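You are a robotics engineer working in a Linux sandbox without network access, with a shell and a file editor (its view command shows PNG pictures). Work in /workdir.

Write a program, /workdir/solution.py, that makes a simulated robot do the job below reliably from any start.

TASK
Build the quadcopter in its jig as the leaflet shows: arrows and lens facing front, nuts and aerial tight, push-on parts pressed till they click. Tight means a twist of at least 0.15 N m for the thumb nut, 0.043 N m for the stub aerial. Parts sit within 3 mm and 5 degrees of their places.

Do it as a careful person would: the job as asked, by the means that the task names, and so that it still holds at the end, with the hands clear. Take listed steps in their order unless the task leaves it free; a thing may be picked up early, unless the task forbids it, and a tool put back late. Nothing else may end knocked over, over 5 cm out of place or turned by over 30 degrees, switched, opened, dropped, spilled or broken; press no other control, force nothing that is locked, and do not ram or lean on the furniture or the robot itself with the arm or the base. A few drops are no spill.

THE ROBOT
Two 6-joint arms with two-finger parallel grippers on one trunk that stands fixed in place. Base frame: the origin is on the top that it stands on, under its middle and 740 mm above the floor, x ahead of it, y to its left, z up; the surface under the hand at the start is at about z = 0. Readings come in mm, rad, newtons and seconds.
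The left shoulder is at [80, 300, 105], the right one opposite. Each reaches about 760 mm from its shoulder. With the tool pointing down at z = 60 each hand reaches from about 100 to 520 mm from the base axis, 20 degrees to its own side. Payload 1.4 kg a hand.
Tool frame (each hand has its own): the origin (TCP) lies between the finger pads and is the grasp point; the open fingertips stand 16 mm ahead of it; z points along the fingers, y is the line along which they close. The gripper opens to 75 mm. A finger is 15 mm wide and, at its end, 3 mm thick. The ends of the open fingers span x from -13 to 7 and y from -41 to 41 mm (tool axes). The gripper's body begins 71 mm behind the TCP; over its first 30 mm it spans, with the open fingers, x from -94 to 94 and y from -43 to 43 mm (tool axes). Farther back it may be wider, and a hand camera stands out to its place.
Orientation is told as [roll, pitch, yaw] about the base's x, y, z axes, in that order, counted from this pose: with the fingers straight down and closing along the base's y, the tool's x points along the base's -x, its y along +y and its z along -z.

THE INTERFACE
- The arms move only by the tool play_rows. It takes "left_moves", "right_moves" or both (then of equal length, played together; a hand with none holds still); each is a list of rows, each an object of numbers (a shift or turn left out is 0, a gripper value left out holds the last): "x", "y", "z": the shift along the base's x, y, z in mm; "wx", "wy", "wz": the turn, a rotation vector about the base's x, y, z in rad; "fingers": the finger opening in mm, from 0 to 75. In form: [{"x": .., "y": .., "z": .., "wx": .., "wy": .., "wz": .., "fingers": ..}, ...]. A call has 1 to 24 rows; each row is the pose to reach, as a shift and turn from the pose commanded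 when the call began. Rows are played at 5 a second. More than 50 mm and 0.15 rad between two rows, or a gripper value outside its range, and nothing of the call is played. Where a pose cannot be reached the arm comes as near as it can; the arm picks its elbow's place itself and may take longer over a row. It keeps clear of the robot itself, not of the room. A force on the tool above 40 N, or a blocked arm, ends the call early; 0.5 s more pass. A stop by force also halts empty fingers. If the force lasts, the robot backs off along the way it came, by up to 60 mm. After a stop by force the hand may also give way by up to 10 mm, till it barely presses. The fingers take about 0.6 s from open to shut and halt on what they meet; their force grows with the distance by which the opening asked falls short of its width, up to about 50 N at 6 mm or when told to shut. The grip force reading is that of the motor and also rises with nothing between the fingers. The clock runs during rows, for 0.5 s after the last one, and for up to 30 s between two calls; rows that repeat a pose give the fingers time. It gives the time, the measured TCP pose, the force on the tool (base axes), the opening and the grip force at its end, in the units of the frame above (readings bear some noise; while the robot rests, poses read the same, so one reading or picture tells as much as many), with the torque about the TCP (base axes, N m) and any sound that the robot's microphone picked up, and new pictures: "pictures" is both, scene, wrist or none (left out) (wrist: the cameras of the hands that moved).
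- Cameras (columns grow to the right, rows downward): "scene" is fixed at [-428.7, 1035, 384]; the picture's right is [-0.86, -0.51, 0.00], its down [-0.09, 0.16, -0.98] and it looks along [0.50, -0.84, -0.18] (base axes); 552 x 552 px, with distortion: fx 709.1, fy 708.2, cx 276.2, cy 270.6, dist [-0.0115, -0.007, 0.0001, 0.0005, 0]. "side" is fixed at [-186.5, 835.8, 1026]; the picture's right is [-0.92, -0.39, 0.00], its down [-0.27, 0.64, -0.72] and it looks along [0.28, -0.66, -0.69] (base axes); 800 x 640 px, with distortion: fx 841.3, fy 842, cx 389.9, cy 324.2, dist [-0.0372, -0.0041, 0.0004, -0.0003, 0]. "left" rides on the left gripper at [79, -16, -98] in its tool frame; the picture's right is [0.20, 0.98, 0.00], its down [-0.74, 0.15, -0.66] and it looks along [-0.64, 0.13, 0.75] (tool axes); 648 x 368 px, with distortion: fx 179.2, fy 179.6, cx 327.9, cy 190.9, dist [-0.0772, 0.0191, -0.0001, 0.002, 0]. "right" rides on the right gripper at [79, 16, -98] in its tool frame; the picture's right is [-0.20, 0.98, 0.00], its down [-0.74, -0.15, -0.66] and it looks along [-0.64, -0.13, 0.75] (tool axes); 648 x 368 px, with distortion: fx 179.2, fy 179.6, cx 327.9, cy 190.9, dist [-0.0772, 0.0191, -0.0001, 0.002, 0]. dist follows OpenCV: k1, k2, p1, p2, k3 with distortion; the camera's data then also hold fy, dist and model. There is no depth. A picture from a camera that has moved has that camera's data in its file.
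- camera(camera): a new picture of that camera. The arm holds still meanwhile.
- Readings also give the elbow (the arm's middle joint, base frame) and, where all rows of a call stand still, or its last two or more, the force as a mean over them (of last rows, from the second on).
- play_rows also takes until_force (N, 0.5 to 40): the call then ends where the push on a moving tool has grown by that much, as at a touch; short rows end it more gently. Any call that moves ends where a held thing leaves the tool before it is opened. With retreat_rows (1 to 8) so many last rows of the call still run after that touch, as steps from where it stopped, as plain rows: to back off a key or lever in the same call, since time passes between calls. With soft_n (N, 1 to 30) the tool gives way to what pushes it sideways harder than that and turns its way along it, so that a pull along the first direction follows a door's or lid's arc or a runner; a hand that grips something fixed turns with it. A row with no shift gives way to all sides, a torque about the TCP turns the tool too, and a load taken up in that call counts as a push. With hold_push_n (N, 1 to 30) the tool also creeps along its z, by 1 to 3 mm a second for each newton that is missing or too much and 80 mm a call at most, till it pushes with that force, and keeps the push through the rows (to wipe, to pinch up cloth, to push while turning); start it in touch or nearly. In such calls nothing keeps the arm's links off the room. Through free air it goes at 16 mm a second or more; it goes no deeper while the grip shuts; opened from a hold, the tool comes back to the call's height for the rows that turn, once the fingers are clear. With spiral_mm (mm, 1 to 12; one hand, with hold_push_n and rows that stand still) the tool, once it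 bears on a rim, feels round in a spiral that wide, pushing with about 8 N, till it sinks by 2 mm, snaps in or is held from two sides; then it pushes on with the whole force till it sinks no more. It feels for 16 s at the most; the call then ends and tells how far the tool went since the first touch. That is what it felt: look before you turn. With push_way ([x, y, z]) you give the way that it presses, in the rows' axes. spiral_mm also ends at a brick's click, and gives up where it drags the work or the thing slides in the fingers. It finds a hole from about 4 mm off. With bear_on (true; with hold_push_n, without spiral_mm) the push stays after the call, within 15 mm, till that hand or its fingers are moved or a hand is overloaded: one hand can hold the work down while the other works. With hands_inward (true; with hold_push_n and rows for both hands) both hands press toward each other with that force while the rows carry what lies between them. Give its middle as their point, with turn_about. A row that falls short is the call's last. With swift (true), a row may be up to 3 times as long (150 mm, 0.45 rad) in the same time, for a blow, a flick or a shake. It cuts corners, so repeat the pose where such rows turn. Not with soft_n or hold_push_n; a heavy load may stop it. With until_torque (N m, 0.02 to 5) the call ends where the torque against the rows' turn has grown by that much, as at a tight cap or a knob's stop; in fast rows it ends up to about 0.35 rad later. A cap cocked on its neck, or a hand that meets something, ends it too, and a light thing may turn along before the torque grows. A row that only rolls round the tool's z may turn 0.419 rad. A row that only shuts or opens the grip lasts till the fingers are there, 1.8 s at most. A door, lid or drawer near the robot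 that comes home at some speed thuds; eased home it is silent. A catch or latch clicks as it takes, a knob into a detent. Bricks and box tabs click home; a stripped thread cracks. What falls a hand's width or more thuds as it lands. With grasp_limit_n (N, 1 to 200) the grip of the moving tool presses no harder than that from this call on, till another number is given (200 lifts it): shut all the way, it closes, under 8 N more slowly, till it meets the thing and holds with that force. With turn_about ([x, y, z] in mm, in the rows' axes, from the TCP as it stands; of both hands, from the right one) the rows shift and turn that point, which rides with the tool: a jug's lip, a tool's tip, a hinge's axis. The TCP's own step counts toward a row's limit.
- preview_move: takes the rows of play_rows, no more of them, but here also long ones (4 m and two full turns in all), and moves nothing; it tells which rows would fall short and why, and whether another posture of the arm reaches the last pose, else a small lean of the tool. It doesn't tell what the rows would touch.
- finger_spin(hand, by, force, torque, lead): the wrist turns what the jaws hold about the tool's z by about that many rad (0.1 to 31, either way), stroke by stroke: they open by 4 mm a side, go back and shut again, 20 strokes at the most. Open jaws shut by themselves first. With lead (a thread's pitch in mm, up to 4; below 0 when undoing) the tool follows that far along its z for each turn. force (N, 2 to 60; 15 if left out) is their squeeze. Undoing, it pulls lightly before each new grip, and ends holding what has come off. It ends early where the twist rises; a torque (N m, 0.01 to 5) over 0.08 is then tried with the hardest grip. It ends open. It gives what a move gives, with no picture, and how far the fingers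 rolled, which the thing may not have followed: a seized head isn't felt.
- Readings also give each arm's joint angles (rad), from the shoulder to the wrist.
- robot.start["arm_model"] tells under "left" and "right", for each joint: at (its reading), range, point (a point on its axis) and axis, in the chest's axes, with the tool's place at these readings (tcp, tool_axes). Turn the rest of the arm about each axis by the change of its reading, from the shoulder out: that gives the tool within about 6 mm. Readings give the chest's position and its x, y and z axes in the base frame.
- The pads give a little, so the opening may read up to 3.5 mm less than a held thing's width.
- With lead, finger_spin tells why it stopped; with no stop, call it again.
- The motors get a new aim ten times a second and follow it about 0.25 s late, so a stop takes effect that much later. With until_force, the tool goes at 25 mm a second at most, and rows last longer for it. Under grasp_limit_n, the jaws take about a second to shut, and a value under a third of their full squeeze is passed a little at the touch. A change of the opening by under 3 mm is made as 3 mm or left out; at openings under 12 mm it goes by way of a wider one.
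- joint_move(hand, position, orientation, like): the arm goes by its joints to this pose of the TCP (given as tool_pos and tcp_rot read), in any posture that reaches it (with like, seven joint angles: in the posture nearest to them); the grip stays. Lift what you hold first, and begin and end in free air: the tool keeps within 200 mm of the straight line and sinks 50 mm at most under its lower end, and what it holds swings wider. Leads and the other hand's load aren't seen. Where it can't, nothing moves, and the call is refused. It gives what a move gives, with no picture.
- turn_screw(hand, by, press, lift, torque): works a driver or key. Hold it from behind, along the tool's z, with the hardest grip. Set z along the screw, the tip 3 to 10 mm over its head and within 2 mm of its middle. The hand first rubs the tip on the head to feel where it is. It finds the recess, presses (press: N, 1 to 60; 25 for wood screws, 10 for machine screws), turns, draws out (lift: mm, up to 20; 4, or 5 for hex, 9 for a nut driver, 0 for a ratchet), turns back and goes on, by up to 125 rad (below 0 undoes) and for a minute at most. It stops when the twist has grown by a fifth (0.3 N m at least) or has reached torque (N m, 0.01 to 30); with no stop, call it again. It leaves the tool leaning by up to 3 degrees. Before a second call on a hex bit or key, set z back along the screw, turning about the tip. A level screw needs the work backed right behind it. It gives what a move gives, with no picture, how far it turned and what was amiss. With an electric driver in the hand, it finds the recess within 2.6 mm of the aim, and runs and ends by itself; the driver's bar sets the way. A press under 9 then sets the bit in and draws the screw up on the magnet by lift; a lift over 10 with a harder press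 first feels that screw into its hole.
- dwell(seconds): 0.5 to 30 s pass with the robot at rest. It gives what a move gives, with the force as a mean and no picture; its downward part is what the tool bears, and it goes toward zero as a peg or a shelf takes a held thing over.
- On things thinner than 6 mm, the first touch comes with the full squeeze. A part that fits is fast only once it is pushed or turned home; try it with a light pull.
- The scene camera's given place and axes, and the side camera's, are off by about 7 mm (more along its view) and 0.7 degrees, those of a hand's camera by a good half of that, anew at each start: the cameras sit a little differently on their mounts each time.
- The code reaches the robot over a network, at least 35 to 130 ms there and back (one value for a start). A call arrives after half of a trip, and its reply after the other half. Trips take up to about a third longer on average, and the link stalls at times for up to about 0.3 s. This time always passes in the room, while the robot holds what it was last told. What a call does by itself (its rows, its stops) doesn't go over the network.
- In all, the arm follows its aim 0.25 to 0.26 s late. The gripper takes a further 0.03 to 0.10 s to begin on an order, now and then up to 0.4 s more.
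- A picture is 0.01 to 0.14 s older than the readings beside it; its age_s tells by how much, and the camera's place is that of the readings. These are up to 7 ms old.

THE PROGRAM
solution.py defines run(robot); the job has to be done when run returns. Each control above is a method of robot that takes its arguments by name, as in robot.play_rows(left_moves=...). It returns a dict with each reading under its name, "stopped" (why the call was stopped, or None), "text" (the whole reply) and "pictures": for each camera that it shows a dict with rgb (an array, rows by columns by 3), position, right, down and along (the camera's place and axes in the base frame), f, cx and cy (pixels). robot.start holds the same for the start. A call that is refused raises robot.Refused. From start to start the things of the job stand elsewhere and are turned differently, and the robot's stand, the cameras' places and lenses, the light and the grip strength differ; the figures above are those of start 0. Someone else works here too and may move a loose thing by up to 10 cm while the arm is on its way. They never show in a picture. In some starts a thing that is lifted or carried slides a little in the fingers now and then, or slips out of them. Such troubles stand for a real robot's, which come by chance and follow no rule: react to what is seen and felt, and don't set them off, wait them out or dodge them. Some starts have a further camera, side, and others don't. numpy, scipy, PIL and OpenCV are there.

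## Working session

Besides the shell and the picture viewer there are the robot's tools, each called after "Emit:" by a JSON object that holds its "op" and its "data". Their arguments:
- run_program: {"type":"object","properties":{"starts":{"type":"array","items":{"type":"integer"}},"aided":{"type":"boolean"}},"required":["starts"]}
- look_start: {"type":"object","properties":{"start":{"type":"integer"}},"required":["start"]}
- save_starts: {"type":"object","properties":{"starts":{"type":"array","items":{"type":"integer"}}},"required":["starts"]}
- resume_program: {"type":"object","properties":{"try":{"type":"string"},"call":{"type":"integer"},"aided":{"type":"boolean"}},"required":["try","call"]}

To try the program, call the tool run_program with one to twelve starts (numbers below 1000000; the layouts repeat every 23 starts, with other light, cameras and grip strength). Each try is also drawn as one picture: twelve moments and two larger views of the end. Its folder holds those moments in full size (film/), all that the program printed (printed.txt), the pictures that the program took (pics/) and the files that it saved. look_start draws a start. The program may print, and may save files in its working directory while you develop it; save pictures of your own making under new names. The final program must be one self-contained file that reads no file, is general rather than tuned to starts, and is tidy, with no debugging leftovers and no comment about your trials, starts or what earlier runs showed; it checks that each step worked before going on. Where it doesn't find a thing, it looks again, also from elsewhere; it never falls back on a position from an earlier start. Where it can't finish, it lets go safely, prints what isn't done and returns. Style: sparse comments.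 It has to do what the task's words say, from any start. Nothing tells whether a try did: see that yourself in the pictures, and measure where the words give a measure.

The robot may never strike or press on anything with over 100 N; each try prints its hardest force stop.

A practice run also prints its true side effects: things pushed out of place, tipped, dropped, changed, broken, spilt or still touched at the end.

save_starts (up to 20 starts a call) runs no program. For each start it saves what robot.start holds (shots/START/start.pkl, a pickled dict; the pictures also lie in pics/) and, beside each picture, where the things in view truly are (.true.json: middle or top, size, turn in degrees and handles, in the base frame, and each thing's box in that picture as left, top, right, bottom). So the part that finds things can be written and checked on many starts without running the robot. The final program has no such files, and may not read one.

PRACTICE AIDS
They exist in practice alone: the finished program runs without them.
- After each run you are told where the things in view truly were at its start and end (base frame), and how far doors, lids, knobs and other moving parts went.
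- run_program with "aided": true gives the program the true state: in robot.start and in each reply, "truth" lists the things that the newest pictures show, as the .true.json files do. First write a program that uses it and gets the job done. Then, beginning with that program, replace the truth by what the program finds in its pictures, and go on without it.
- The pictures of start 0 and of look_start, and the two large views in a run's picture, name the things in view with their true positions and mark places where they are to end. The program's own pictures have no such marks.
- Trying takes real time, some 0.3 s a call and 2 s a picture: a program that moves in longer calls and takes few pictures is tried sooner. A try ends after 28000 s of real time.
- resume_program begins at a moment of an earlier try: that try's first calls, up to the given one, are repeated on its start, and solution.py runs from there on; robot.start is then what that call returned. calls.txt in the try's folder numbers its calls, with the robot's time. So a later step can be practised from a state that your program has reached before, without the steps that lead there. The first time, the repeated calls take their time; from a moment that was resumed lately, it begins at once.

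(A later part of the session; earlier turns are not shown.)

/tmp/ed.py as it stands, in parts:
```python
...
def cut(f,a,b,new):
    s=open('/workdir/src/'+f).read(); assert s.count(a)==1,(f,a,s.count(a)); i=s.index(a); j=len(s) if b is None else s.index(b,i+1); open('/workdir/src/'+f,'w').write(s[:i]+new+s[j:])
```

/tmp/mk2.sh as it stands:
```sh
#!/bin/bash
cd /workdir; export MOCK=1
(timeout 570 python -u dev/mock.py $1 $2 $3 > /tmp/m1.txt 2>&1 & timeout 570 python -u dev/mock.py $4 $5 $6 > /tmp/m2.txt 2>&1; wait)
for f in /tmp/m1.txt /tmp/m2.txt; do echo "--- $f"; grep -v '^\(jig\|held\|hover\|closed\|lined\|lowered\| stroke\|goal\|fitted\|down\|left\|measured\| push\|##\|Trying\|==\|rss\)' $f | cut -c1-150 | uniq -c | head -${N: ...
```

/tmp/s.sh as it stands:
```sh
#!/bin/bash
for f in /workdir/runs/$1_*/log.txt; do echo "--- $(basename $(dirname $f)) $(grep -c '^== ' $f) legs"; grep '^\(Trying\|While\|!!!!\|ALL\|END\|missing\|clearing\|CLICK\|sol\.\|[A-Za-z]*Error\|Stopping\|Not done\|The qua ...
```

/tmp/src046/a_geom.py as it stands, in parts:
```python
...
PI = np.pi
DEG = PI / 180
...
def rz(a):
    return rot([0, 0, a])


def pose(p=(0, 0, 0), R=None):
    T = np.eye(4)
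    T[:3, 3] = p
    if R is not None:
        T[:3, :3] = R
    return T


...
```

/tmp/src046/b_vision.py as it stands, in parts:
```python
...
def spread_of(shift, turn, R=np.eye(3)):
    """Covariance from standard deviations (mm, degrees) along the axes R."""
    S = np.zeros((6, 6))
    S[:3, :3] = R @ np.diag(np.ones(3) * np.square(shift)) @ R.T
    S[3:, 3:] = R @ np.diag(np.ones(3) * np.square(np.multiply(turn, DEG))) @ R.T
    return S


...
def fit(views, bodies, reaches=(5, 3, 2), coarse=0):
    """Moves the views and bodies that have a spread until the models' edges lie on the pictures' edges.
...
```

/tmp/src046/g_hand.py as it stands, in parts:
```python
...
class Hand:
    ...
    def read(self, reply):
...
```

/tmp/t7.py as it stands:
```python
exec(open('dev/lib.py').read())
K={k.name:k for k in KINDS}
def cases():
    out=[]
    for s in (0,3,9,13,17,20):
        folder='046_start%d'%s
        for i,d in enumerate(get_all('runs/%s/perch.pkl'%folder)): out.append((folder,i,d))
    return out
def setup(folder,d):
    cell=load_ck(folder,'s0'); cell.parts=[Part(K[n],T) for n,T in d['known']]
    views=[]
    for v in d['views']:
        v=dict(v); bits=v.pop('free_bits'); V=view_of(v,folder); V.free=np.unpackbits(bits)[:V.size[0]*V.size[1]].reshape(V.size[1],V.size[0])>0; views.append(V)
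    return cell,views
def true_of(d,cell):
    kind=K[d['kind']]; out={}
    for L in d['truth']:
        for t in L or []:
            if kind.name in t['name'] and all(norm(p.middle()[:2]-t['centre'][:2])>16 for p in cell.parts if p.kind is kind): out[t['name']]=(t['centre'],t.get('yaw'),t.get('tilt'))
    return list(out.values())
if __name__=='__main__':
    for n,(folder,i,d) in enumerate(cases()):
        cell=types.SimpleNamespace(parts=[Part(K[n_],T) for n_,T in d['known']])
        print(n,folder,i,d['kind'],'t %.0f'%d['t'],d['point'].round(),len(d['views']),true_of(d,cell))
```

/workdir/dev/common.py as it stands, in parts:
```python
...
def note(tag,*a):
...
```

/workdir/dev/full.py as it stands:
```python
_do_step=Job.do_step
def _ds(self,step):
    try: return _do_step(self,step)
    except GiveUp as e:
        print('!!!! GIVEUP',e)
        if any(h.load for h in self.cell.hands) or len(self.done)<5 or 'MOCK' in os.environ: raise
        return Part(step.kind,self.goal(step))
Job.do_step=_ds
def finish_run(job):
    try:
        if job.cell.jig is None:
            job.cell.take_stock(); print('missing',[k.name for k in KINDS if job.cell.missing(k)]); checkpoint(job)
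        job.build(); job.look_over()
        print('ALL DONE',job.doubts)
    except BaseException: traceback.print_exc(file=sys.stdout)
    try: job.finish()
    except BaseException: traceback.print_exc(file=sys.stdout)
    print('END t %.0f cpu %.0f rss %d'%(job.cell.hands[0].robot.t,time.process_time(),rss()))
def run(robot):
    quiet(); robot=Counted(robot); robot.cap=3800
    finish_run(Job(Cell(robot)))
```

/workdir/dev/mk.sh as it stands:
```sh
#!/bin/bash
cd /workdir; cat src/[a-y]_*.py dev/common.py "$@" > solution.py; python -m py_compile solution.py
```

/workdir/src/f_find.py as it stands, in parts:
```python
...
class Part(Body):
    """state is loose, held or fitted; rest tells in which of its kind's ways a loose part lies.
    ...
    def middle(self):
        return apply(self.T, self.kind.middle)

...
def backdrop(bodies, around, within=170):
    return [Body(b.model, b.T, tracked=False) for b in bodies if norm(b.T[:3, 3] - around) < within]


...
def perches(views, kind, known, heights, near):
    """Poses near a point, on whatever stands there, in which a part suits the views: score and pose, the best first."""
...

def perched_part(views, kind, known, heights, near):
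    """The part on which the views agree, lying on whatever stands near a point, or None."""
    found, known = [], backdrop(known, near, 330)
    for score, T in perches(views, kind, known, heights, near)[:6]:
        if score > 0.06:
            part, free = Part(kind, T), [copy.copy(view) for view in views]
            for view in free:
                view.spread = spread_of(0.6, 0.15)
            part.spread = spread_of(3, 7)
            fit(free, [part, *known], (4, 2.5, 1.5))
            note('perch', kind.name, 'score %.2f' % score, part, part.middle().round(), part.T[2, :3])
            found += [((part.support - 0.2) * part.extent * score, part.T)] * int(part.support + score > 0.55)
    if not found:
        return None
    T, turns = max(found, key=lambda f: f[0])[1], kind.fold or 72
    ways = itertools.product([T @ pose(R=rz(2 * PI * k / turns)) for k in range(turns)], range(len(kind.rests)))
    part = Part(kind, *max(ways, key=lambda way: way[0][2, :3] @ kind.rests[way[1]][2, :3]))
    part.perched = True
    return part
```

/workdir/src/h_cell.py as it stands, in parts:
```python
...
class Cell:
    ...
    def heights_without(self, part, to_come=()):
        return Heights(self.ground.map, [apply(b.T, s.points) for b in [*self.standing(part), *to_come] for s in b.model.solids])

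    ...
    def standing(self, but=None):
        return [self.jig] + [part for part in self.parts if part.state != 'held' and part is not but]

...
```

```bash
cd /workdir && cat > /tmp/p.py <<'EOF'
exec(open('/tmp/ed.py').read())
cut('f_find.py','def perched_part(',None,'''def nearest_rest(kind, T):
    """The twin of a pose and the way of lying that are most alike."""
    turns = kind.fold or 72
    ways = itertools.product([T @ pose(R=rz(2 * PI * k / turns)) for k in range(turns)], range(len(kind.rests)))
    return max(ways, key=lambda way: way[0][2, :3] @ kind.rests[way[1]][2, :3])


def perched_part(views, kind, known, heights, near):
    """The part on which the views agree, lying on whatever stands near a point, or None."""
    found, known, tried = [], backdrop(known, near, 330), []
    rough = perches(views, kind, known, heights, near)
    for score, T in rough:
        rest = nearest_rest(kind, T)[1]
        if score > max(0.06, 0.7 * rough[0][0]) and tried.count(rest) < 3 - len(tried) // 6:
            tried.append(rest)
            part, free = Part(kind, T), [copy.copy(view) for view in views]
            for view in free:
                view.spread = spread_of(0.6, 0.15)
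            part.spread = spread_of(3, 7)
            fit(free, [part, *known], (4, 2.5, 1.5))
            note('perch', kind.name, 'score %.2f' % score, part, part.middle().round(), part.T[2, :3])
            found += [((part.support - 0.2) * part.extent * score, part.T)] * int(part.support + score > 0.55)
    if not found:
        return None
    part = Part(kind, *nearest_rest(kind, max(found, key=lambda f: f[0])[1]))
    part.perched = True
    return part
''')
EOF
python /tmp/p.py; cat > /tmp/t8.py <<'EOF'
exec(open('/tmp/t7.py').read().split("if __name__")[0])
TRUE={0:0,1:92,2:0,3:90,4:0,5:158,6:93,7:34,8:81,10:81,11:80,12:17,13:2,15:26,16:16,17:90,18:0,19:92,20:172,23:24,24:0,25:92,26:0,27:0,28:168,29:10,30:0,32:0,33:93,39:0,40:92,41:0,42:25,43:92,44:0,45:93,46:24}
C=cases(); note=lambda *a:None
for n in list(TRUE)[int(sys.argv[1])::2]:
    folder,i,d=C[n]; cell,views=setup(folder,d); kind=K[d['kind']]; near=d['point']; t=time.time()
    p=perched_part(views,kind,cell.standing(),cell.heights_without(None),near)
    print('case',n,kind.name,'true tilt',TRUE.get(n),'%.0fs'%(time.time()-t),p and (p.middle().round(),'tilt %.0f'%(np.arccos(p.T[2,2])/DEG),p.rest),flush=True)
EOF
(timeout 570 python /tmp/t8.py 0 > /tmp/o1.txt 2>&1 &  timeout 570 python /tmp/t8.py 1 > /tmp/o2.txt 2>&1; wait); cat /tmp/o1.txt /tmp/o2.txt
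```

```text
case 0 battery true tilt 0 23s (array([330.,   7.,  22.]), 'tilt 1', 0)
case 2 thumb nut true tilt 0 21s (array([405., -14.,  21.]), 'tilt 11', 0)
case 4 motor arm true tilt 0 17s (array([282., 270.,  27.]), 'tilt 1', 0)
case 6 motor arm true tilt 93 24s (array([411.,  30.,  11.]), 'tilt 94', 2)
case 8 positioning puck true tilt 81 18s (array([ 428., -247.,   14.]), 'tilt 79', 1)
case 11 positioning puck true tilt 80 22s (array([ 383., -183.,   11.]), 'tilt 78', 1)
case 13 motor arm true tilt 2 21s (array([ 369., -154.,    8.]), 'tilt 2', 0)
case 16 dome cover true tilt 16 22s (array([408.,  25.,  52.]), 'tilt 15', 0)
case 18 thumb nut true tilt 0 19s (array([307., 236.,  20.]), 'tilt 10', 0)
case 20 flight controller true tilt 172 23s (array([ 389., -122.,    7.]), 'tilt 172', 1)
case 24 nose camera true tilt 0 22s (array([324.,  -3.,  23.]), 'tilt 35', 0)
case 26 battery true tilt 0 21s (array([411.,  19.,  22.]), 'tilt 0', 0)
case 28 dome cover true tilt 168 20s (array([273.,  42.,  22.]), 'tilt 168', 1)
case 30 motor arm true tilt 0 17s (array([202.,  10.,  34.]), 'tilt 1', 0)
case 33 motor arm true tilt 93 29s (array([ 489., -108.,   19.]), 'tilt 91', 1)
case 40 stub aerial true tilt 92 18s (array([234., 126.,  10.]), 'tilt 91', 1)
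case 42 motor arm true tilt 25 23s (array([ 340., -138.,   27.]), 'tilt 25', 0)
case 44 flight controller true tilt 0 22s (array([435.,  -6.,  13.]), 'tilt 1', 0)
case 46 power board true tilt 24 19s (array([264., 121.,  21.]), 'tilt 24', 0)
case 1 stub aerial true tilt 92 17s (array([377., -20.,  47.]), 'tilt 92', 1)
case 3 thumb nut true tilt 90 22s (array([356., -10.,  16.]), 'tilt 30', 2)
case 5 motor arm true tilt 158 23s (array([352., 176.,  15.]), 'tilt 157', 5)
case 7 power board true tilt 34 25s (array([ 381., -158.,   35.]), 'tilt 34', 0)
case 10 positioning puck true tilt 81 23s (array([257., -90.,  18.]), 'tilt 37', 0)
case 12 motor arm true tilt 17 23s (array([157.,  96.,  24.]), 'tilt 17', 0)
case 15 power board true tilt 26 23s (array([248., 260.,  22.]), 'tilt 26', 0)
case 17 nose camera true tilt 90 20s (array([388.,  55.,  45.]), 'tilt 90', 2)
case 19 stub aerial true tilt 92 17s (array([301., 108.,  16.]), 'tilt 92', 1)
case 23 power board true tilt 24 14s (array([ 254., -334.,   21.]), 'tilt 24', 0)
case 25 stub aerial true tilt 92 18s (array([226., 188.,   8.]), 'tilt 93', 1)
case 27 thumb nut true tilt 0 20s (array([288.,   6.,  43.]), 'tilt 4', 0)
case 29 motor arm true tilt 10 20s (array([275., 111.,  12.]), 'tilt 11', 0)
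case 32 stub aerial true tilt 0 19s (array([287., -53.,  29.]), 'tilt 0', 0)
case 39 thumb nut true tilt 0 23s (array([327., -18.,  21.]), 'tilt 6', 0)
case 41 motor arm true tilt 0 22s (array([248.,  88.,  33.]), 'tilt 1', 0)
case 43 stub aerial true tilt 92 19s (array([328., -14.,  36.]), 'tilt 91', 1)
case 45 motor arm true tilt 93 23s (array([261., -72.,  15.]), 'tilt 96', 2)
```

```bash
cd /workdir && /tmp/mk2.sh 13 1 0.05 19 2 0.1
```

```text
--- /tmp/m1.txt
      1 missing []
      1 blocked [-0.6 -0.6  2.7 -0.3  0.3 -0.1] gap 30.2 F [0 0 0] 
      1    FAULT ('the right hand has met something',) descend:29 < take:56 < do_step:63 < _ds:3 < build:138
      1 blocked [ 1.3  0.3  3.  -0.2 -0.5  0.1] gap 25.2 F [0 0 0] 
      1    FAULT ('the left hand has met something',) descend:29 < take:56 < do_step:63 < _ds:3 < build:138
      1 askew [0.  0.1 0.1 0. ] [ 0.1 -0.1  0.1  0.1] [-0. -0.  0. -0.  0. -0.]
      1  lean [ 0.   0.1  0.3  0.  -0.1  0. ] gap 54.8 F [0 0 0]
      1  lean [ 0.4 -1.3 -1.5 -0.1  0.2  0.1] gap 54.8 F [0 0 0]
      1  lean [-0.1  0.3  0.3  0.1 -0.1 -0. ] gap 54.8 F [0 0 0]
      1  lean [-0.5  0.6 -1.   0.1  0.1  0.1] gap 20.8 F [0 0 0]
      1  lean [-0.8  0.2  1.  -0.1 -0.   0. ] gap 20.8 F [0 0 0]
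      1  lean [ 0.1  1.  -0.8  0.1  0.4 -0. ] gap 20.8 F [0 0 0]
      1 ALL DONE []
      1 END t 2004 cpu 203 rss 290
      1 unseated [] unclicked []
--- /tmp/m2.txt
      1 missing []
      1 MOCK slip motor arm
      1    FAULT ('the motor arm has slipped out',) play:90 < _logged:77 < sweep:102 < travel:142 < put_down:109
      1 MOCK slip thumb nut
      1    FAULT ('the thumb nut has slipped out',) play:90 < _logged:77 < sweep:102 < travel:142 < entries:103
      1 askew [0.1 0.  0.2 0. ] [-0.1  0.  -0.2 -0. ] [-0. -0. -0. -0.  0.  0.]
      1  lean [-0.6  0.7 -1.6  0.2  0.2  0. ] gap 27.5 F [0 0 0]
      1  lean [-1.  -0.1  0.1  0.2 -0.1  0.1] gap 27.5 F [0 0 0]
      1  lean [-0.4  0.5 -0.   0.   0.1  0. ] gap 27.5 F [0 0 0]
      1  lean [-0.6  0.8 -1.2  0.1  0.1  0. ] gap 20.7 F [0 0 0]
      1  lean [-0.8  0.5  1.1 -0.2 -0.1 -0. ] gap 20.7 F [0 0 0]
      1  lean [ 0.3  1.   0.2  0.1  0.1 -0. ] gap 20.7 F [0 0 0]
      1 MOCK slip orange propeller
      1    FAULT ('the orange propeller has slipped out',) play:90 < _logged:77 < sweep:102 < travel:142 < entries:103
      2 perch orange propeller score 0.99 sup 0.91 ext 861 [261. -57.  54.] [-0.   -0.01 -1.  ]
      1 perch orange propeller score 0.99 sup 0.91 ext 858 [261. -57.  54.] [-0. -0. -1.]
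      1 perch orange propeller score 0.96 sup 0.97 ext 825 [261. -57.  58.] [-0.  0.  1.]
      1 perch orange propeller score 0.96 sup 0.91 ext 853 [261. -57.  54.] [ 0.    0.02 -1.  ]
      1 perch orange propeller score 0.96 sup 0.97 ext 823 [261. -57.  58.] [-0. -0.  1.]
      1 perch orange propeller score 0.95 sup 0.91 ext 855 [261. -57.  54.] [ 0.    0.02 -1.  ]
      1 ALL DONE []
      1 END t 2280 cpu 218 rss 289
      1 unseated [] unclicked []
```

```bash
cd /workdir && rm -rf /tmp/src047 && cp -r src /tmp/src047 && dev/mk.sh dev/full.py && df -h /workdir | tail -1
```

```text
/dev/vda        252G  8.5G   73G  11% /
```

Emit:
{"op": "run_program", "data": {"starts": [115,116,117,118,119,120,121,122,123,124,125,126], "aided": true}}

```text
start 115: the program ran to its end; ended at 2444 s after 1279 calls; force stops 0; side effects: none; picture: runs/047_start115/film.png
truly, at the start (base frame, mm): motor arm middle [304.0, 113.0, 14.0], turned -177.0 degrees; motor arm middle [166.0, 13.0, 14.0], turned -161.0 degrees; motor arm middle [453.0, 48.0, 14.0], turned 169.0 degrees; motor arm middle [396.0, 188.0, 14.0], turned 98.0 degrees; power board middle [108.0, -134.0, 10.0], turned -150.0 degrees; small battery middle [489.0, 198.0, 13.0], turned 88.0 degrees; thumb nut middle [342.0, 157.0, 10.0], turned -91.0 degrees; thumb nut middle [250.0, 210.0, 10.0], turned -90.0 degrees; thumb nut middle [295.0, 269.0, 10.0], turned -129.0 degrees; thumb nut middle [238.0, 267.0, 10.0], turned -121.0 degrees; flight controller middle [548.0, -389.0, 5.0], turned 136.0 degrees; dome cover middle [246.0, -215.0, 20.0], turned -71.0 degrees; nose camera middle [160.0, 114.0, 12.0], turned 71.0 degrees; stub aerial middle [364.0, 319.0, 7.0], turned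 -75.0 degrees; positioning puck middle [421.0, -238.0, 12.0], turned -117.0 degrees; teal propeller middle [472.0, -350.0, 9.0], turned -137.0 degrees
truly, at the end (base frame, mm): motor arm middle [331.0, -132.0, 44.0], turned -136.0 degrees; motor arm middle [437.0, -134.0, 44.0], turned -46.0 degrees; motor arm middle [438.0, -28.0, 44.0], turned 44.0 degrees; motor arm middle [333.0, -26.0, 44.0], turned 134.0 degrees; power board middle [384.0, -80.0, 44.0], turned -90.0 degrees; small battery middle [453.0, -81.0, 43.0], turned -90.0 degrees; thumb nut middle [419.0, -46.0, 47.0], turned 168.0 degrees; thumb nut middle [351.0, -114.0, 47.0], turned 18.0 degrees; thumb nut middle [419.0, -114.0, 47.0], turned 103.0 degrees; thumb nut middle [351.0, -46.0, 47.0], turned 120.0 degrees; flight controller middle [384.0, -80.0, 54.0], turned -90.0 degrees; dome cover middle [384.0, -80.0, 58.0], turned -13.0 degrees; nose camera middle [318.0, -79.0, 42.0], turned -90.0 degrees; stub aerial middle [384.0, -140.0, 57.0], turned -133.0 degrees; positioning puck middle [386.0, -20.0, 47.0], turned -127.0 degrees; teal propeller middle [464.0, -162.0, 60.0], turned 134.0 degrees

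start 116: the program ran to its end; ended at 2044 s after 1058 calls; force stops 0; side effects: none; picture: runs/047_start116/film.png
truly, at the start (base frame, mm): motor arm middle [236.0, -12.0, 14.0], turned -106.0 degrees; motor arm middle [333.0, 321.0, 14.0], turned 145.0 degrees; motor arm middle [382.0, 220.0, 14.0], turned -14.0 degrees; motor arm middle [208.0, 124.0, 14.0], turned 154.0 degrees; power board middle [333.0, -106.0, 10.0], turned -91.0 degrees; small battery middle [116.0, 391.0, 13.0], turned -82.0 degrees; thumb nut middle [235.0, 354.0, 10.0], turned -125.0 degrees; thumb nut middle [181.0, 483.0, 10.0], turned -85.0 degrees; thumb nut middle [457.0, 442.0, 10.0], turned -105.0 degrees; thumb nut middle [337.0, 451.0, 10.0], turned -168.0 degrees; flight controller middle [232.0, -259.0, 5.0], turned 54.0 degrees; dome cover middle [620.0, -245.0, 20.0], turned -177.0 degrees; nose camera middle [610.0, 368.0, 12.0], turned 178.0 degrees; stub aerial middle [428.0, 509.0, 21.0], turned -118.0 degrees; positioning puck middle [302.0, -226.0, 12.0], turned -26.0 degrees; teal propeller middle [141.0, -91.0, 9.0], turned 129.0 degrees
truly, at the end (base frame, mm): motor arm middle [331.0, 17.0, 44.0], turned -136.0 degrees; motor arm middle [332.0, 123.0, 44.0], turned 135.0 degrees; motor arm middle [438.0, 17.0, 44.0], turned -45.0 degrees; motor arm middle [437.0, 123.0, 44.0], turned 45.0 degrees; power board middle [384.0, 71.0, 44.0], turned -90.0 degrees; small battery middle [454.0, 70.0, 43.0], turned 90.0 degrees; thumb nut middle [419.0, 104.0, 47.0], turned -107.0 degrees; thumb nut middle [351.0, 36.0, 47.0], turned -22.0 degrees; thumb nut middle [351.0, 104.0, 47.0], turned -12.0 degrees; thumb nut middle [419.0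, 36.0, 47.0], turned 73.0 degrees; flight controller middle [384.0, 71.0, 54.0], turned -90.0 degrees; dome cover middle [384.0, 71.0, 58.0], turned -85.0 degrees; nose camera middle [318.0, 70.0, 42.0], turned -90.0 degrees; stub aerial middle [384.0, 10.0, 57.0], turned 167.0 degrees; positioning puck middle [385.0, 130.0, 47.0], turned -164.0 degrees; teal propeller middle [305.0, 151.0, 60.0], turned 135.0 degrees

start 117: the program ran to its end; ended at 2241 s after 1157 calls; force stops 0; side effects: none; picture: runs/047_start117/film.png
truly, at the start (base frame, mm): motor arm middle [234.0, 320.0, 14.0], turned 80.0 degrees; motor arm middle [386.0, 210.0, 14.0], turned -167.0 degrees; motor arm middle [460.0, 300.0, 14.0], turned -62.0 degrees; motor arm middle [340.0, 332.0, 14.0], turned -82.0 degrees; power board middle [226.0, -120.0, 10.0], turned 44.0 degrees; small battery middle [166.0, 398.0, 13.0], turned 51.0 degrees; thumb nut middle [257.0, 421.0, 10.0], turned -65.0 degrees; thumb nut middle [262.0, 485.0, 10.0], turned -63.0 degrees; thumb nut middle [388.0, 401.0, 10.0], turned -86.0 degrees; thumb nut middle [335.0, 497.0, 10.0], turned -96.0 degrees; flight controller middle [201.0, 18.0, 5.0], turned 48.0 degrees; dome cover middle [280.0, -362.0, 20.0], turned -136.0 degrees; nose camera middle [479.0, 400.0, 12.0], turned 145.0 degrees; stub aerial middle [433.0, 460.0, 21.0], turned -92.0 degrees; positioning puck middle [343.0, -112.0, 12.0], turned -175.0 degrees; teal propeller middle [210.0, 108.0, 9.0], turned 105.0 degrees
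truly, at the end (base frame, mm): motor arm middle [437.0, 17.0, 44.0], turned -45.0 degrees; motor arm middle [333.0, 122.0, 44.0], turned 136.0 degrees; motor arm middle [332.0, 17.0, 44.0], turned -135.0 degrees; motor arm middle [438.0, 123.0, 44.0], turned 46.0 degrees; power board middle [384.0, 71.0, 44.0], turned -91.0 degrees; small battery middle [454.0, 69.0, 43.0], turned 90.0 degrees; thumb nut middle [419.0, 104.0, 47.0], turned -134.0 degrees; thumb nut middle [351.0, 36.0, 47.0], turned -6.0 degrees; thumb nut middle [419.0, 36.0, 47.0], turned 175.0 degrees; thumb nut middle [351.0, 104.0, 47.0], turned 175.0 degrees; flight controller middle [384.0, 71.0, 54.0], turned -91.0 degrees; dome cover middle [384.0, 71.0, 58.0], turned -17.0 degrees; nose camera middle [319.0, 71.0, 42.0], turned -91.0 degrees; stub aerial middle [385.0, 10.0, 57.0], turned -166.0 degrees; positioning puck middle [386.0, 130.0, 47.0], turned 119.0 degrees; teal propeller middle [464.0, -10.0, 60.0], turned 136.0 degrees

start 118: the program ran to its end; ended at 2300 s after 1201 calls; force stops 0; side effects: none; picture: runs/047_start118/film.png
truly, at the start (base frame, mm): motor arm middle [87.0, 46.0, 14.0], turned -100.0 degrees; motor arm middle [162.0, 415.0, 14.0], turned -92.0 degrees; motor arm middle [171.0, 277.0, 14.0], turned -91.0 degrees; motor arm middle [396.0, 164.0, 14.0], turned -27.0 degrees; power board middle [262.0, -173.0, 10.0], turned -26.0 degrees; small battery middle [294.0, 238.0, 13.0], turned -128.0 degrees; thumb nut middle [226.0, 240.0, 10.0], turned -116.0 degrees; thumb nut middle [328.0, 377.0, 10.0], turned 3.0 degrees; thumb nut middle [268.0, 357.0, 10.0], turned -88.0 degrees; thumb nut middle [250.0, 446.0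, 10.0], turned -92.0 degrees; flight controller middle [154.0, -351.0, 5.0], turned -179.0 degrees; dome cover middle [283.0, -336.0, 20.0], turned -26.0 degrees; nose camera middle [412.0, 307.0, 12.0], turned 110.0 degrees; stub aerial middle [392.0, 464.0, 7.0], turned 119.0 degrees; positioning puck middle [127.0, -40.0, 12.0], turned 92.0 degrees; teal propeller middle [57.0, -137.0, 9.0], turned -94.0 degrees
truly, at the end (base frame, mm): motor arm middle [282.0, 73.0, 44.0], turned 135.0 degrees; motor arm middle [281.0, -33.0, 44.0], turned -136.0 degrees; motor arm middle [386.0, -34.0, 44.0], turned -46.0 degrees; motor arm middle [387.0, 73.0, 44.0], turned 45.0 degrees; power board middle [334.0, 20.0, 44.0], turned -91.0 degrees; small battery middle [404.0, 19.0, 43.0], turned -90.0 degrees; thumb nut middle [301.0, 54.0, 47.0], turned -141.0 degrees; thumb nut middle [369.0, -14.0, 47.0], turned -113.0 degrees; thumb nut middle [369.0, 54.0, 47.0], turned -115.0 degrees; thumb nut middle [301.0, -14.0, 47.0], turned -51.0 degrees; flight controller middle [334.0, 20.0, 54.0], turned -91.0 degrees; dome cover middle [334.0, 20.0, 58.0], turned 75.0 degrees; nose camera middle [268.0, 20.0, 42.0], turned -90.0 degrees; stub aerial middle [334.0, -40.0, 57.0], turned 149.0 degrees; positioning puck middle [335.0, 80.0, 47.0], turned -6.0 degrees; teal propeller middle [254.0, 100.0, 60.0], turned -45.0 degrees

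start 119: the program ran to its end; ended at 2155 s after 1062 calls; force stops 0; side effects: none; picture: runs/047_start119/film.png
truly, at the start (base frame, mm): motor arm middle [202.0, 23.0, 14.0], turned -120.0 degrees; motor arm middle [317.0, 288.0, 14.0], turned 35.0 degrees; motor arm middle [371.0, 174.0, 14.0], turned -3.0 degrees; motor arm middle [542.0, 320.0, 14.0], turned -42.0 degrees; power board middle [217.0, -205.0, 10.0], turned 127.0 degrees; small battery middle [244.0, 178.0, 13.0], turned -141.0 degrees; thumb nut middle [191.0, 323.0, 10.0], turned -77.0 degrees; thumb nut middle [136.0, 398.0, 10.0], turned -36.0 degrees; thumb nut middle [403.0, 357.0, 10.0], turned -100.0 degrees; thumb nut middle [318.0, 414.0, 10.0], turned -91.0 degrees; flight controller middle [249.0, -68.0, 5.0], turned -158.0 degrees; dome cover middle [380.0, -388.0, 20.0], turned -167.0 degrees; nose camera middle [507.0, 459.0, 12.0], turned -81.0 degrees; stub aerial middle [371.0, 454.0, 21.0], turned -110.0 degrees; positioning puck middle [392.0, -145.0, 12.0], turned -171.0 degrees; teal propeller middle [280.0, -431.0, 9.0], turned -26.0 degrees
truly, at the end (base frame, mm): motor arm middle [437.0, -34.0, 44.0], turned -46.0 degrees; motor arm middle [438.0, 72.0, 44.0], turned 45.0 degrees; motor arm middle [332.0, -32.0, 44.0], turned -136.0 degrees; motor arm middle [333.0, 74.0, 44.0], turned 135.0 degrees; power board middle [385.0, 20.0, 44.0], turned -90.0 degrees; small battery middle [453.0, 20.0, 43.0], turned -90.0 degrees; thumb nut middle [351.0, -14.0, 47.0], turned 123.0 degrees; thumb nut middle [351.0, 54.0, 47.0], turned 177.0 degrees; thumb nut middle [419.0, -14.0, 47.0], turned 152.0 degrees; thumb nut middle [419.0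, 54.0, 47.0], turned -170.0 degrees; flight controller middle [385.0, 20.0, 54.0], turned -90.0 degrees; dome cover middle [385.0, 20.0, 58.0], turned -152.0 degrees; nose camera middle [318.0, 21.0, 42.0], turned -91.0 degrees; stub aerial middle [384.0, -40.0, 57.0], turned 175.0 degrees; positioning puck middle [386.0, 80.0, 47.0], turned 83.0 degrees; teal propeller middle [306.0, 101.0, 60.0], turned 136.0 degrees

start 120: the program ran to its end; ended at 2100 s after 1082 calls; force stops 0; side effects: none; picture: runs/047_start120/film.png
truly, at the start (base frame, mm): motor arm middle [231.0, 53.0, 14.0], turned -35.0 degrees; motor arm middle [533.0, 328.0, 14.0], turned -121.0 degrees; motor arm middle [313.0, 150.0, 14.0], turned 165.0 degrees; motor arm middle [402.0, 65.0, 14.0], turned -30.0 degrees; power board middle [399.0, -321.0, 10.0], turned -19.0 degrees; small battery middle [143.0, 178.0, 13.0], turned 141.0 degrees; thumb nut middle [343.0, 218.0, 10.0], turned -112.0 degrees; thumb nut middle [239.0, 353.0, 10.0], turned -123.0 degrees; thumb nut middle [425.0, 209.0, 10.0], turned -90.0 degrees; thumb nut middle [350.0, 312.0, 10.0], turned -64.0 degrees; flight controller middle [161.0, -412.0, 5.0], turned -38.0 degrees; dome cover middle [271.0, -496.0, 20.0], turned -155.0 degrees; nose camera middle [485.0, 66.0, 12.0], turned -22.0 degrees; stub aerial middle [278.0, 220.0, 7.0], turned -52.0 degrees; positioning puck middle [185.0, -84.0, 12.0], turned 173.0 degrees; teal propeller middle [423.0, -448.0, 9.0], turned -177.0 degrees
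truly, at the end (base frame, mm): motor arm middle [437.0, -27.0, 44.0], turned 46.0 degrees; motor arm middle [332.0, -133.0, 44.0], turned -135.0 degrees; motor arm middle [332.0, -28.0, 44.0], turned 136.0 degrees; motor arm middle [437.0, -133.0, 44.0], turned -45.0 degrees; power board middle [384.0, -79.0, 44.0], turned -91.0 degrees; small battery middle [454.0, -80.0, 43.0], turned 90.0 degrees; thumb nut middle [419.0, -46.0, 47.0], turned 159.0 degrees; thumb nut middle [351.0, -46.0, 47.0], turned 73.0 degrees; thumb nut middle [419.0, -114.0, 47.0], turned -73.0 degrees; thumb nut middle [351.0, -114.0, 47.0], turned -155.0 degrees; flight controller middle [384.0, -79.0, 54.0], turned -91.0 degrees; dome cover middle [384.0, -79.0, 58.0], turned -71.0 degrees; nose camera middle [318.0, -79.0, 42.0], turned -91.0 degrees; stub aerial middle [384.0, -140.0, 57.0], turned -144.0 degrees; positioning puck middle [386.0, -20.0, 47.0], turned -142.0 degrees; teal propeller middle [465.0, -160.0, 60.0], turned -44.0 degrees

start 121: the program ran to its end; ended at 2107 s after 1045 calls; force stops 0; side effects: none; picture: runs/047_start121/film.png
truly, at the start (base frame, mm): motor arm middle [213.0, 114.0, 14.0], turned -40.0 degrees; motor arm middle [560.0, 380.0, 14.0], turned 180.0 degrees; motor arm middle [426.0, 205.0, 14.0], turned -110.0 degrees; motor arm middle [539.0, 256.0, 14.0], turned -19.0 degrees; power board middle [142.0, -169.0, 10.0], turned 75.0 degrees; small battery middle [152.0, 222.0, 13.0], turned -55.0 degrees; thumb nut middle [352.0, 272.0, 10.0], turned -71.0 degrees; thumb nut middle [270.0, 376.0, 10.0], turned -90.0 degrees; thumb nut middle [363.0, 324.0, 10.0], turned -67.0 degrees; thumb nut middle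 [292.0, 443.0, 10.0], turned -119.0 degrees; flight controller middle [409.0, -202.0, 5.0], turned 167.0 degrees; dome cover middle [275.0, -335.0, 20.0], turned -25.0 degrees; nose camera middle [356.0, 183.0, 12.0], turned -165.0 degrees; stub aerial middle [263.0, 310.0, 7.0], turned 79.0 degrees; positioning puck middle [388.0, -149.0, 12.0], turned -17.0 degrees; teal propeller middle [226.0, -82.0, 9.0], turned -14.0 degrees
truly, at the end (base frame, mm): motor arm middle [438.0, -33.0, 44.0], turned -45.0 degrees; motor arm middle [333.0, 73.0, 44.0], turned 135.0 degrees; motor arm middle [438.0, 73.0, 44.0], turned 45.0 degrees; motor arm middle [331.0, -32.0, 44.0], turned -136.0 degrees; power board middle [385.0, 20.0, 44.0], turned -91.0 degrees; small battery middle [454.0, 21.0, 43.0], turned 90.0 degrees; thumb nut middle [419.0, -14.0, 47.0], turned -171.0 degrees; thumb nut middle [419.0, 54.0, 47.0], turned -177.0 degrees; thumb nut middle [351.0, -14.0, 47.0], turned 163.0 degrees; thumb nut middle [351.0, 54.0, 47.0], turned -65.0 degrees; flight controller middle [385.0, 20.0, 54.0], turned -91.0 degrees; dome cover middle [385.0, 20.0, 58.0], turned -55.0 degrees; nose camera middle [318.0, 21.0, 42.0], turned -90.0 degrees; stub aerial middle [385.0, -40.0, 57.0], turned -67.0 degrees; positioning puck middle [385.0, 80.0, 47.0], turned 31.0 degrees; teal propeller middle [465.0, -61.0, 60.0], turned -44.0 degrees

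start 122: the program ran to its end; ended at 2262 s after 1150 calls; force stops 0; side effects: none; picture: runs/047_start122/film.png
truly, at the start (base frame, mm): motor arm middle [472.0, 216.0, 14.0], turned -125.0 degrees; motor arm middle [206.0, 24.0, 14.0], turned -62.0 degrees; motor arm middle [435.0, 348.0, 14.0], turned 2.0 degrees; motor arm middle [262.0, 167.0, 14.0], turned -15.0 degrees; power board middle [300.0, -224.0, 10.0], turned 17.0 degrees; small battery middle [212.0, 225.0, 13.0], turned -5.0 degrees; thumb nut middle [135.0, 313.0, 10.0], turned -103.0 degrees; thumb nut middle [207.0, 331.0, 10.0], turned -96.0 degrees; thumb nut middle [321.0, 303.0, 10.0], turned -54.0 degrees; thumb nut middle [306.0, 436.0, 10.0], turned -83.0 degrees; flight controller middle [433.0, -225.0, 5.0], turned -130.0 degrees; dome cover middle [364.0, -388.0, 20.0], turned 31.0 degrees; nose camera middle [496.0, 443.0, 12.0], turned 136.0 degrees; stub aerial middle [250.0, 430.0, 7.0], turned -137.0 degrees; positioning puck middle [207.0, -78.0, 12.0], turned -89.0 degrees; teal propeller middle [124.0, -169.0, 9.0], turned -175.0 degrees
truly, at the end (base frame, mm): motor arm middle [332.0, -32.0, 44.0], turned -135.0 degrees; motor arm middle [437.0, 73.0, 44.0], turned 46.0 degrees; motor arm middle [437.0, -34.0, 44.0], turned -46.0 degrees; motor arm middle [333.0, 73.0, 44.0], turned 134.0 degrees; power board middle [384.0, 21.0, 44.0], turned -91.0 degrees; small battery middle [455.0, 20.0, 43.0], turned 89.0 degrees; thumb nut middle [351.0, 54.0, 47.0], turned -174.0 degrees; thumb nut middle [351.0, -14.0, 47.0], turned 104.0 degrees; thumb nut middle [419.0, 54.0, 47.0], turned -110.0 degrees; thumb nut middle [419.0, -14.0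, 47.0], turned 139.0 degrees; flight controller middle [384.0, 21.0, 54.0], turned -91.0 degrees; dome cover middle [384.0, 21.0, 58.0], turned 44.0 degrees; nose camera middle [318.0, 21.0, 42.0], turned -91.0 degrees; stub aerial middle [384.0, -40.0, 57.0], turned 159.0 degrees; positioning puck middle [386.0, 80.0, 47.0], turned -127.0 degrees; teal propeller middle [463.0, -62.0, 60.0], turned -45.0 degrees

start 123: the program ran to its end; ended at 2371 s after 1215 calls; force stops 0; side effects: none; picture: runs/047_start123/film.png
truly, at the start (base frame, mm): motor arm middle [439.0, 394.0, 14.0], turned 90.0 degrees; motor arm middle [173.0, -28.0, 14.0], turned 145.0 degrees; motor arm middle [445.0, 101.0, 14.0], turned -7.0 degrees; motor arm middle [440.0, 214.0, 14.0], turned 133.0 degrees; power board middle [304.0, -212.0, 10.0], turned 91.0 degrees; small battery middle [277.0, 229.0, 13.0], turned -70.0 degrees; thumb nut middle [173.0, 230.0, 10.0], turned -92.0 degrees; thumb nut middle [220.0, 374.0, 10.0], turned -105.0 degrees; thumb nut middle [354.0, 290.0, 10.0], turned -74.0 degrees; thumb nut middle [216.0, 280.0, 10.0], turned -128.0 degrees; flight controller middle [380.0, -400.0, 5.0], turned -175.0 degrees; dome cover middle [580.0, -340.0, 20.0], turned -159.0 degrees; nose camera middle [589.0, 274.0, 12.0], turned -107.0 degrees; stub aerial middle [529.0, 341.0, 7.0], turned -138.0 degrees; positioning puck middle [438.0, -174.0, 12.0], turned -19.0 degrees; teal propeller middle [349.0, -305.0, 9.0], turned -29.0 degrees
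truly, at the end (base frame, mm): motor arm middle [331.0, -82.0, 44.0], turned -136.0 degrees; motor arm middle [437.0, 23.0, 44.0], turned 46.0 degrees; motor arm middle [438.0, -83.0, 44.0], turned -45.0 degrees; motor arm middle [333.0, 23.0, 44.0], turned 134.0 degrees; power board middle [384.0, -29.0, 44.0], turned -90.0 degrees; small battery middle [454.0, -31.0, 43.0], turned -90.0 degrees; thumb nut middle [351.0, 4.0, 47.0], turned -124.0 degrees; thumb nut middle [419.0, -64.0, 47.0], turned 26.0 degrees; thumb nut middle [419.0, 4.0, 47.0], turned -131.0 degrees; thumb nut middle [351.0, -64.0, 47.0], turned 87.0 degrees; flight controller middle [384.0, -29.0, 54.0], turned -91.0 degrees; dome cover middle [384.0, -29.0, 58.0], turned -160.0 degrees; nose camera middle [319.0, -30.0, 42.0], turned -91.0 degrees; stub aerial middle [385.0, -90.0, 57.0], turned -131.0 degrees; positioning puck middle [386.0, 30.0, 47.0], turned 104.0 degrees; teal propeller middle [465.0, -110.0, 60.0], turned 136.0 degrees

start 124: the program ran to its end; ended at 2652 s after 1529 calls; force stops 1, the hardest at 40 N; side effects: none; picture: runs/047_start124/film.png
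truly, at the start (base frame, mm): motor arm middle [164.0, 255.0, 14.0], turned -78.0 degrees; motor arm middle [239.0, 231.0, 14.0], turned 98.0 degrees; motor arm middle [659.0, 396.0, 14.0], turned -55.0 degrees; motor arm middle [355.0, 265.0, 14.0], turned -55.0 degrees; power board middle [172.0, 59.0, 10.0], turned -17.0 degrees; small battery middle [432.0, 362.0, 13.0], turned 34.0 degrees; thumb nut middle [271.0, 404.0, 10.0], turned 94.0 degrees; thumb nut middle [268.0, 454.0, 10.0], turned -62.0 degrees; thumb nut middle [267.0, 318.0, 10.0], turned -55.0 degrees; thumb nut middle [407.0, 427.0, 10.0], turned -77.0 degrees; flight controller middle [396.0, -269.0, 5.0], turned 156.0 degrees; dome cover middle [169.0, -321.0, 20.0], turned -62.0 degrees; nose camera middle [71.0, 454.0, 12.0], turned -83.0 degrees; stub aerial middle [357.0, 352.0, 21.0], turned -123.0 degrees; positioning puck middle [454.0, -366.0, 12.0], turned 171.0 degrees; teal propeller middle [232.0, -56.0, 9.0], turned 172.0 degrees
truly, at the end (base frame, mm): motor arm middle [331.0, 18.0, 44.0], turned -136.0 degrees; motor arm middle [438.0, 122.0, 44.0], turned 45.0 degrees; motor arm middle [333.0, 123.0, 44.0], turned 135.0 degrees; motor arm middle [437.0, 17.0, 44.0], turned -46.0 degrees; power board middle [384.0, 71.0, 44.0], turned -91.0 degrees; small battery middle [454.0, 69.0, 43.0], turned 89.0 degrees; thumb nut middle [419.0, 104.0, 47.0], turned 0.0 degrees; thumb nut middle [419.0, 36.0, 47.0], turned 179.0 degrees; thumb nut middle [351.0, 36.0, 47.0], turned -12.0 degrees; thumb nut middle [351.0, 104.0, 47.0], turned -134.0 degrees; flight controller middle [385.0, 71.0, 53.0], turned 89.0 degrees; dome cover middle [384.0, 71.0, 58.0], turned 13.0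 degrees; nose camera middle [319.0, 71.0, 42.0], turned -91.0 degrees; stub aerial middle [385.0, 10.0, 57.0], turned 176.0 degrees; positioning puck middle [386.0, 130.0, 47.0], turned -40.0 degrees; teal propeller middle [464.0, -11.0, 60.0], turned 134.0 degrees

start 125: the program ran to its end; ended at 2303 s after 1228 calls; force stops 0; side effects: none; picture: runs/047_start125/film.png
truly, at the start (base frame, mm): motor arm middle [521.0, 250.0, 14.0], turned 167.0 degrees; motor arm middle [451.0, 108.0, 14.0], turned 21.0 degrees; motor arm middle [385.0, 185.0, 14.0], turned -6.0 degrees; motor arm middle [253.0, 78.0, 14.0], turned -75.0 degrees; power board middle [289.0, -299.0, 10.0], turned -89.0 degrees; small battery middle [190.0, 327.0, 13.0], turned -133.0 degrees; thumb nut middle [158.0, 186.0, 10.0], turned -69.0 degrees; thumb nut middle [180.0, 235.0, 10.0], turned -121.0 degrees; thumb nut middle [347.0, 258.0, 10.0], turned -125.0 degrees; thumb nut middle [264.0, 227.0, 10.0], turned -81.0 degrees; flight controller middle [221.0, -24.0, 5.0], turned 47.0 degrees; dome cover middle [154.0, -402.0, 20.0], turned 52.0 degrees; nose camera middle [473.0, 184.0, 12.0], turned 170.0 degrees; stub aerial middle [418.0, 331.0, 21.0], turned -68.0 degrees; positioning puck middle [391.0, -248.0, 12.0], turned 40.0 degrees; teal propeller middle [506.0, -413.0, 9.0], turned -144.0 degrees
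truly, at the end (base frame, mm): motor arm middle [332.0, -133.0, 44.0], turned -134.0 degrees; motor arm middle [438.0, -28.0, 44.0], turned 44.0 degrees; motor arm middle [333.0, -27.0, 44.0], turned 134.0 degrees; motor arm middle [436.0, -134.0, 44.0], turned -46.0 degrees; power board middle [385.0, -81.0, 44.0], turned -90.0 degrees; small battery middle [454.0, -81.0, 43.0], turned 90.0 degrees; thumb nut middle [419.0, -114.0, 47.0], turned -147.0 degrees; thumb nut middle [351.0, -46.0, 47.0], turned 120.0 degrees; thumb nut middle [419.0, -46.0, 47.0], turned -170.0 degrees; thumb nut middle [351.0, -114.0, 47.0], turned 19.0 degrees; flight controller middle [385.0, -81.0, 54.0], turned -90.0 degrees; dome cover middle [385.0, -81.0, 58.0], turned -143.0 degrees; nose camera middle [319.0, -79.0, 42.0], turned -90.0 degrees; stub aerial middle [384.0, -140.0, 57.0], turned -25.0 degrees; positioning puck middle [386.0, -20.0, 47.0], turned 106.0 degrees; teal propeller middle [307.0, 1.0, 60.0], turned -46.0 degrees

start 126: the program ran to its end; ended at 2626 s after 1420 calls; force stops 0; side effects: none; picture: runs/047_start126/film.png
truly, at the start (base frame, mm): motor arm middle [210.0, 119.0, 14.0], turned 168.0 degrees; motor arm middle [141.0, 250.0, 14.0], turned 100.0 degrees; motor arm middle [354.0, 135.0, 14.0], turned 87.0 degrees; motor arm middle [524.0, 270.0, 14.0], turned 145.0 degrees; power board middle [339.0, -258.0, 10.0], turned -108.0 degrees; small battery middle [419.0, 269.0, 13.0], turned -164.0 degrees; thumb nut middle [257.0, 221.0, 10.0], turned 19.0 degrees; thumb nut middle [244.0, 349.0, 10.0], turned 38.0 degrees; thumb nut middle [351.0, 243.0, 10.0], turned -82.0 degrees; thumb nut middle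 [306.0, 290.0, 10.0], turned -85.0 degrees; flight controller middle [649.0, -477.0, 5.0], turned -141.0 degrees; dome cover middle [352.0, -386.0, 20.0], turned 3.0 degrees; nose camera middle [352.0, 355.0, 12.0], turned 19.0 degrees; stub aerial middle [425.0, 360.0, 7.0], turned 154.0 degrees; positioning puck middle [463.0, -371.0, 12.0], turned 140.0 degrees; teal propeller middle [159.0, -64.0, 9.0], turned 57.0 degrees
truly, at the end (base frame, mm): motor arm middle [437.0, -133.0, 44.0], turned -45.0 degrees; motor arm middle [332.0, -132.0, 44.0], turned -135.0 degrees; motor arm middle [438.0, -28.0, 44.0], turned 44.0 degrees; motor arm middle [333.0, -26.0, 44.0], turned 134.0 degrees; power board middle [384.0, -80.0, 44.0], turned -90.0 degrees; small battery middle [454.0, -81.0, 43.0], turned 89.0 degrees; thumb nut middle [351.0, -114.0, 47.0], turned -66.0 degrees; thumb nut middle [351.0, -46.0, 47.0], turned -34.0 degrees; thumb nut middle [419.0, -46.0, 47.0], turned -138.0 degrees; thumb nut middle [419.0, -114.0, 47.0], turned 92.0 degrees; dome cover middle [384.0, -80.0, 58.0], turned 19.0 degrees; nose camera middle [319.0, -79.0, 42.0], turned -90.0 degrees; stub aerial middle [384.0, -140.0, 57.0], turned -95.0 degrees; positioning puck middle [386.0, -20.0, 47.0], turned 4.0 degrees; teal propeller middle [464.0, -161.0, 60.0], turned 135.0 degrees; orange propeller middle [305.0, -159.0, 60.0], turned 45.0 degrees
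```

```bash
cd /workdir && /tmp/s.sh 047; grep askew runs/047_*/log.txt | cut -c1-150
```

```text
--- 047_start115 28 legs
      1 missing []
      1 ALL DONE []
      1 END t 2444 cpu 185 rss 270
--- 047_start116 26 legs
      1 missing []
      1 Trying again: something has been moved.
      1 ALL DONE []
      1 END t 2044 cpu 148 rss 274
--- 047_start117 28 legs
      1 missing []
      1 Trying again: the motor arm has slid in the fingers.
      1 Trying again: the dome cover has slid in the fingers.
      2 Trying again: the positioning puck is not where it was.
      1 ALL DONE []
      1 END t 2241 cpu 185 rss 270
--- 047_start118 31 legs
      1 missing []
      1 Trying again: something has been moved.
      1 Trying again: the motor arm has slid in the fingers.
      1 Trying again: the battery has slipped out.
      1 ALL DONE []
      1 END t 2300 cpu 183 rss 273
--- 047_start119 26 legs
      1 missing []
      1 Trying again: the motor arm has slid in the fingers.
      1 ALL DONE []
      1 END t 2155 cpu 160 rss 273
--- 047_start120 27 legs
      1 missing []
      1 Trying again: something has been moved.
      1 Trying again: the dome cover has slid in the fingers.
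      1 ALL DONE []
      1 END t 2100 cpu 161 rss 271
--- 047_start121 24 legs
      1 missing []
      1 ALL DONE []
      1 END t 2106 cpu 143 rss 271
--- 047_start122 31 legs
      1 missing []
      1 Trying again: something has been moved.
      1 Trying again: the power board has slid in the fingers.
      1 Trying again: the positioning puck has slipped out.
      1 ALL DONE []
      1 END t 2262 cpu 182 rss 274
--- 047_start123 30 legs
      1 missing []
      1 clearing teal propeller [ 490. -119.    7.] None 7.85947375453046
      1 Trying again: the motor arm has slipped out.
      1 Trying again: the thumb nut is not where it was.
      1 Trying again: the battery has slipped out.
      2 Trying again: the positioning puck has slipped out.
      1 ALL DONE []
      1 END t 2371 cpu 268 rss 350
--- 047_start124 29 legs
      1 missing []
      2 Trying again: the flight controller has not clicked.
      1 Trying again: the nose camera does not go into its place.
      1 ALL DONE ['the flight controller has not clicked']
      1 END t 2652 cpu 181 rss 272
--- 047_start125 27 legs
      1 missing []
      1 ALL DONE []
      1 END t 2303 cpu 169 rss 271
--- 047_start126 32 legs
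      1 missing []
      1 Trying again: the motor arm has slipped out.
      1 Trying again: the flight controller has slipped out.
      1 ALL DONE []
      1 END t 2626 cpu 205 rss 368
runs/047_start115/log.txt:askew [4.6 2.5 0.1 5.7] [-4.   3.2  0.7 -5.1] [-0.  -0.1  0.   0.  -0.  -0.3]
runs/047_start115/log.txt:askew [3.4 0.4 0.1 0.9] [-2.8  0.4  0.8 -0.2] [-0.  -0.   0.   0.  -0.  -0.3]
runs/047_start115/log.txt:askew [1.5 1.6 0.3 1.6] [-0.8 -0.8  0.4 -1. ] [-0.1 -0.   0.   0.  -0.  -0.3]
runs/047_start116/log.txt:askew [0.3 3.5 3.2 3.7] [ 0.4  4.1  3.7 -3.2] [-0.  -0.1 -0.   0.  -0.  -0.3]
runs/047_start116/log.txt:askew [0.8 0.7 0.7 0.7] [ 0.7  0.6  0.2 -1.1] [-0.  -0.3 -0.   0.  -0.   0.1]
runs/047_start117/log.txt:askew [1.6 4.  1.4 1.5] [ 2.2  4.7  2.  -0.8] [-0.1 -0.   0.  -0.   0.  -0.3]
runs/047_start117/log.txt:askew [0.9 0.7 0.2 0.4] [1.7 1.  0.8 0.8] [-0.  -0.2  0.   0.  -0.  -0.4]
runs/047_start118/log.txt:askew [2.6 3.2 2.6 3.1] [3.4 3.9 3.2 3.7] [ 0.  -0.1 -0.   0.   0.  -0.4]
runs/047_start118/log.txt:askew [0.1 1.9 0.5 0.5] [ 0.7 -1.2  0.   0.2] [ 0.  -0.1 -0.   0.  -0.  -0.3]
runs/047_start119/log.txt:askew [2.9 1.5 0.5 5.8] [-2.1 -0.6  0.9 -5.2] [ 0.  -0.2  0.   0.  -0.  -0.3]
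runs/047_start119/log.txt:askew [1.1 1.1 1.  1. ] [-0.4 -0.5 -0.3 -0.3] [ 0.   0.   0.  -0.  -0.  -0.3]
runs/047_start120/log.txt:askew [1.7 5.6 2.8 4.5] [ 1.1  5.   2.1 -5.2] [-0.  -0.1  0.  -0.  -0.   0.3]
runs/047_start120/log.txt:askew [0.4 0.3 0.9 0.7] [1.1 0.9 1.5 1.2] [-0.  -0.1  0.  -0.  -0.  -0.3]
runs/047_start121/log.txt:askew [0.1 1.2 1.  2.2] [ 0.8 -0.2 -0.4 -1.6] [ 0.  -0.1  0.   0.  -0.  -0.3]
runs/047_start121/log.txt:askew [0.3 0.6 0.2 1.1] [ 0.4  0.4  0.4 -0.4] [-0.  -0.1  0.  -0.  -0.  -0.3]
runs/047_start122/log.txt:askew [3.  4.8 3.3 1.1] [ 3.4 -4.2 -3.1 -0.9] [-0.1 -0.2 -0.   0.  -0.  -0.2]
runs/047_start122/log.txt:askew [1.5 1.5 1.5 0.5] [ 1.9 -1.2  1.7 -0. ] [ 0.1 -0.  -0.   0.   0.  -0.2]
runs/047_start123/log.txt:askew [1.1 0.8 0.7 3.3] [ 2.   1.4 -0.1 -2.8] [ 0.  -0.2  0.   0.  -0.  -0.3]
runs/047_start123/log.txt:askew [1.1 0.5 0.9 1.6] [ 1.8  1.2 -0.3 -1. ] [-0.  -0.1  0.   0.  -0.  -0.3]
runs/047_start124/log.txt:askew [0.5 2.8 0.3 1.9] [ 1.3 -1.9  0.2 -1.4] [ 0.  -0.2  0.   0.  -0.  -0.3]
runs/047_start124/log.txt:askew [0.4 0.7 2.7 1.9] [ 0.3  0.1  3.3 -1.3] [-0.  -0.1  0.   0.  -0.  -0.3]
runs/047_start124/log.txt:askew [0.8 1.  0.2 0.8] [ 0.  -0.2  0.7 -0.2] [ 0.  -0.1  0.   0.  -0.  -0.3]
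runs/047_start125/log.txt:askew [2.3 4.1 0.4 5.6] [-1.6  4.9  0.2 -5. ] [-0.  -0.1  0.   0.  -0.  -0.3]
runs/047_start125/log.txt:askew [2.4 0.2 1.  2.8] [-1.7  0.8  1.6 -2.1] [-0.  -0.1  0.   0.  -0.  -0.4]
runs/047_start125/log.txt:askew [1.6 2.2 0.6 1.8] [-0.8 -1.4  1.2 -1.2] [-0.  -0.1  0.   0.  -0.  -0.4]
runs/047_start126/log.txt:askew [3.8 3.9 1.5 5.6] [-2.9 -3.3 -0.9 -4.9] [ 0.1 -0.1  0.  -0.   0.  -0.3]
runs/047_start126/log.txt:askew [2.  2.1 0.5 1.4] [-1.2 -1.4  0.1 -0.6] [ 0.1 -0.1  0.  -0.   0.  -0.3]
runs/047_start126/log.txt:askew [1.3 0.4 0.6 2.3] [-0.5  0.4 -0.  -1.6] [ 0.1 -0.1  0.   0.   0.  -0.3]
runs/047_start126/log.txt:askew [1.8 1.  0.1 1.2] [-1.  -0.3  0.5 -0.5] [ 0.1 -0.1  0.  -0.   0.  -0.3]
```

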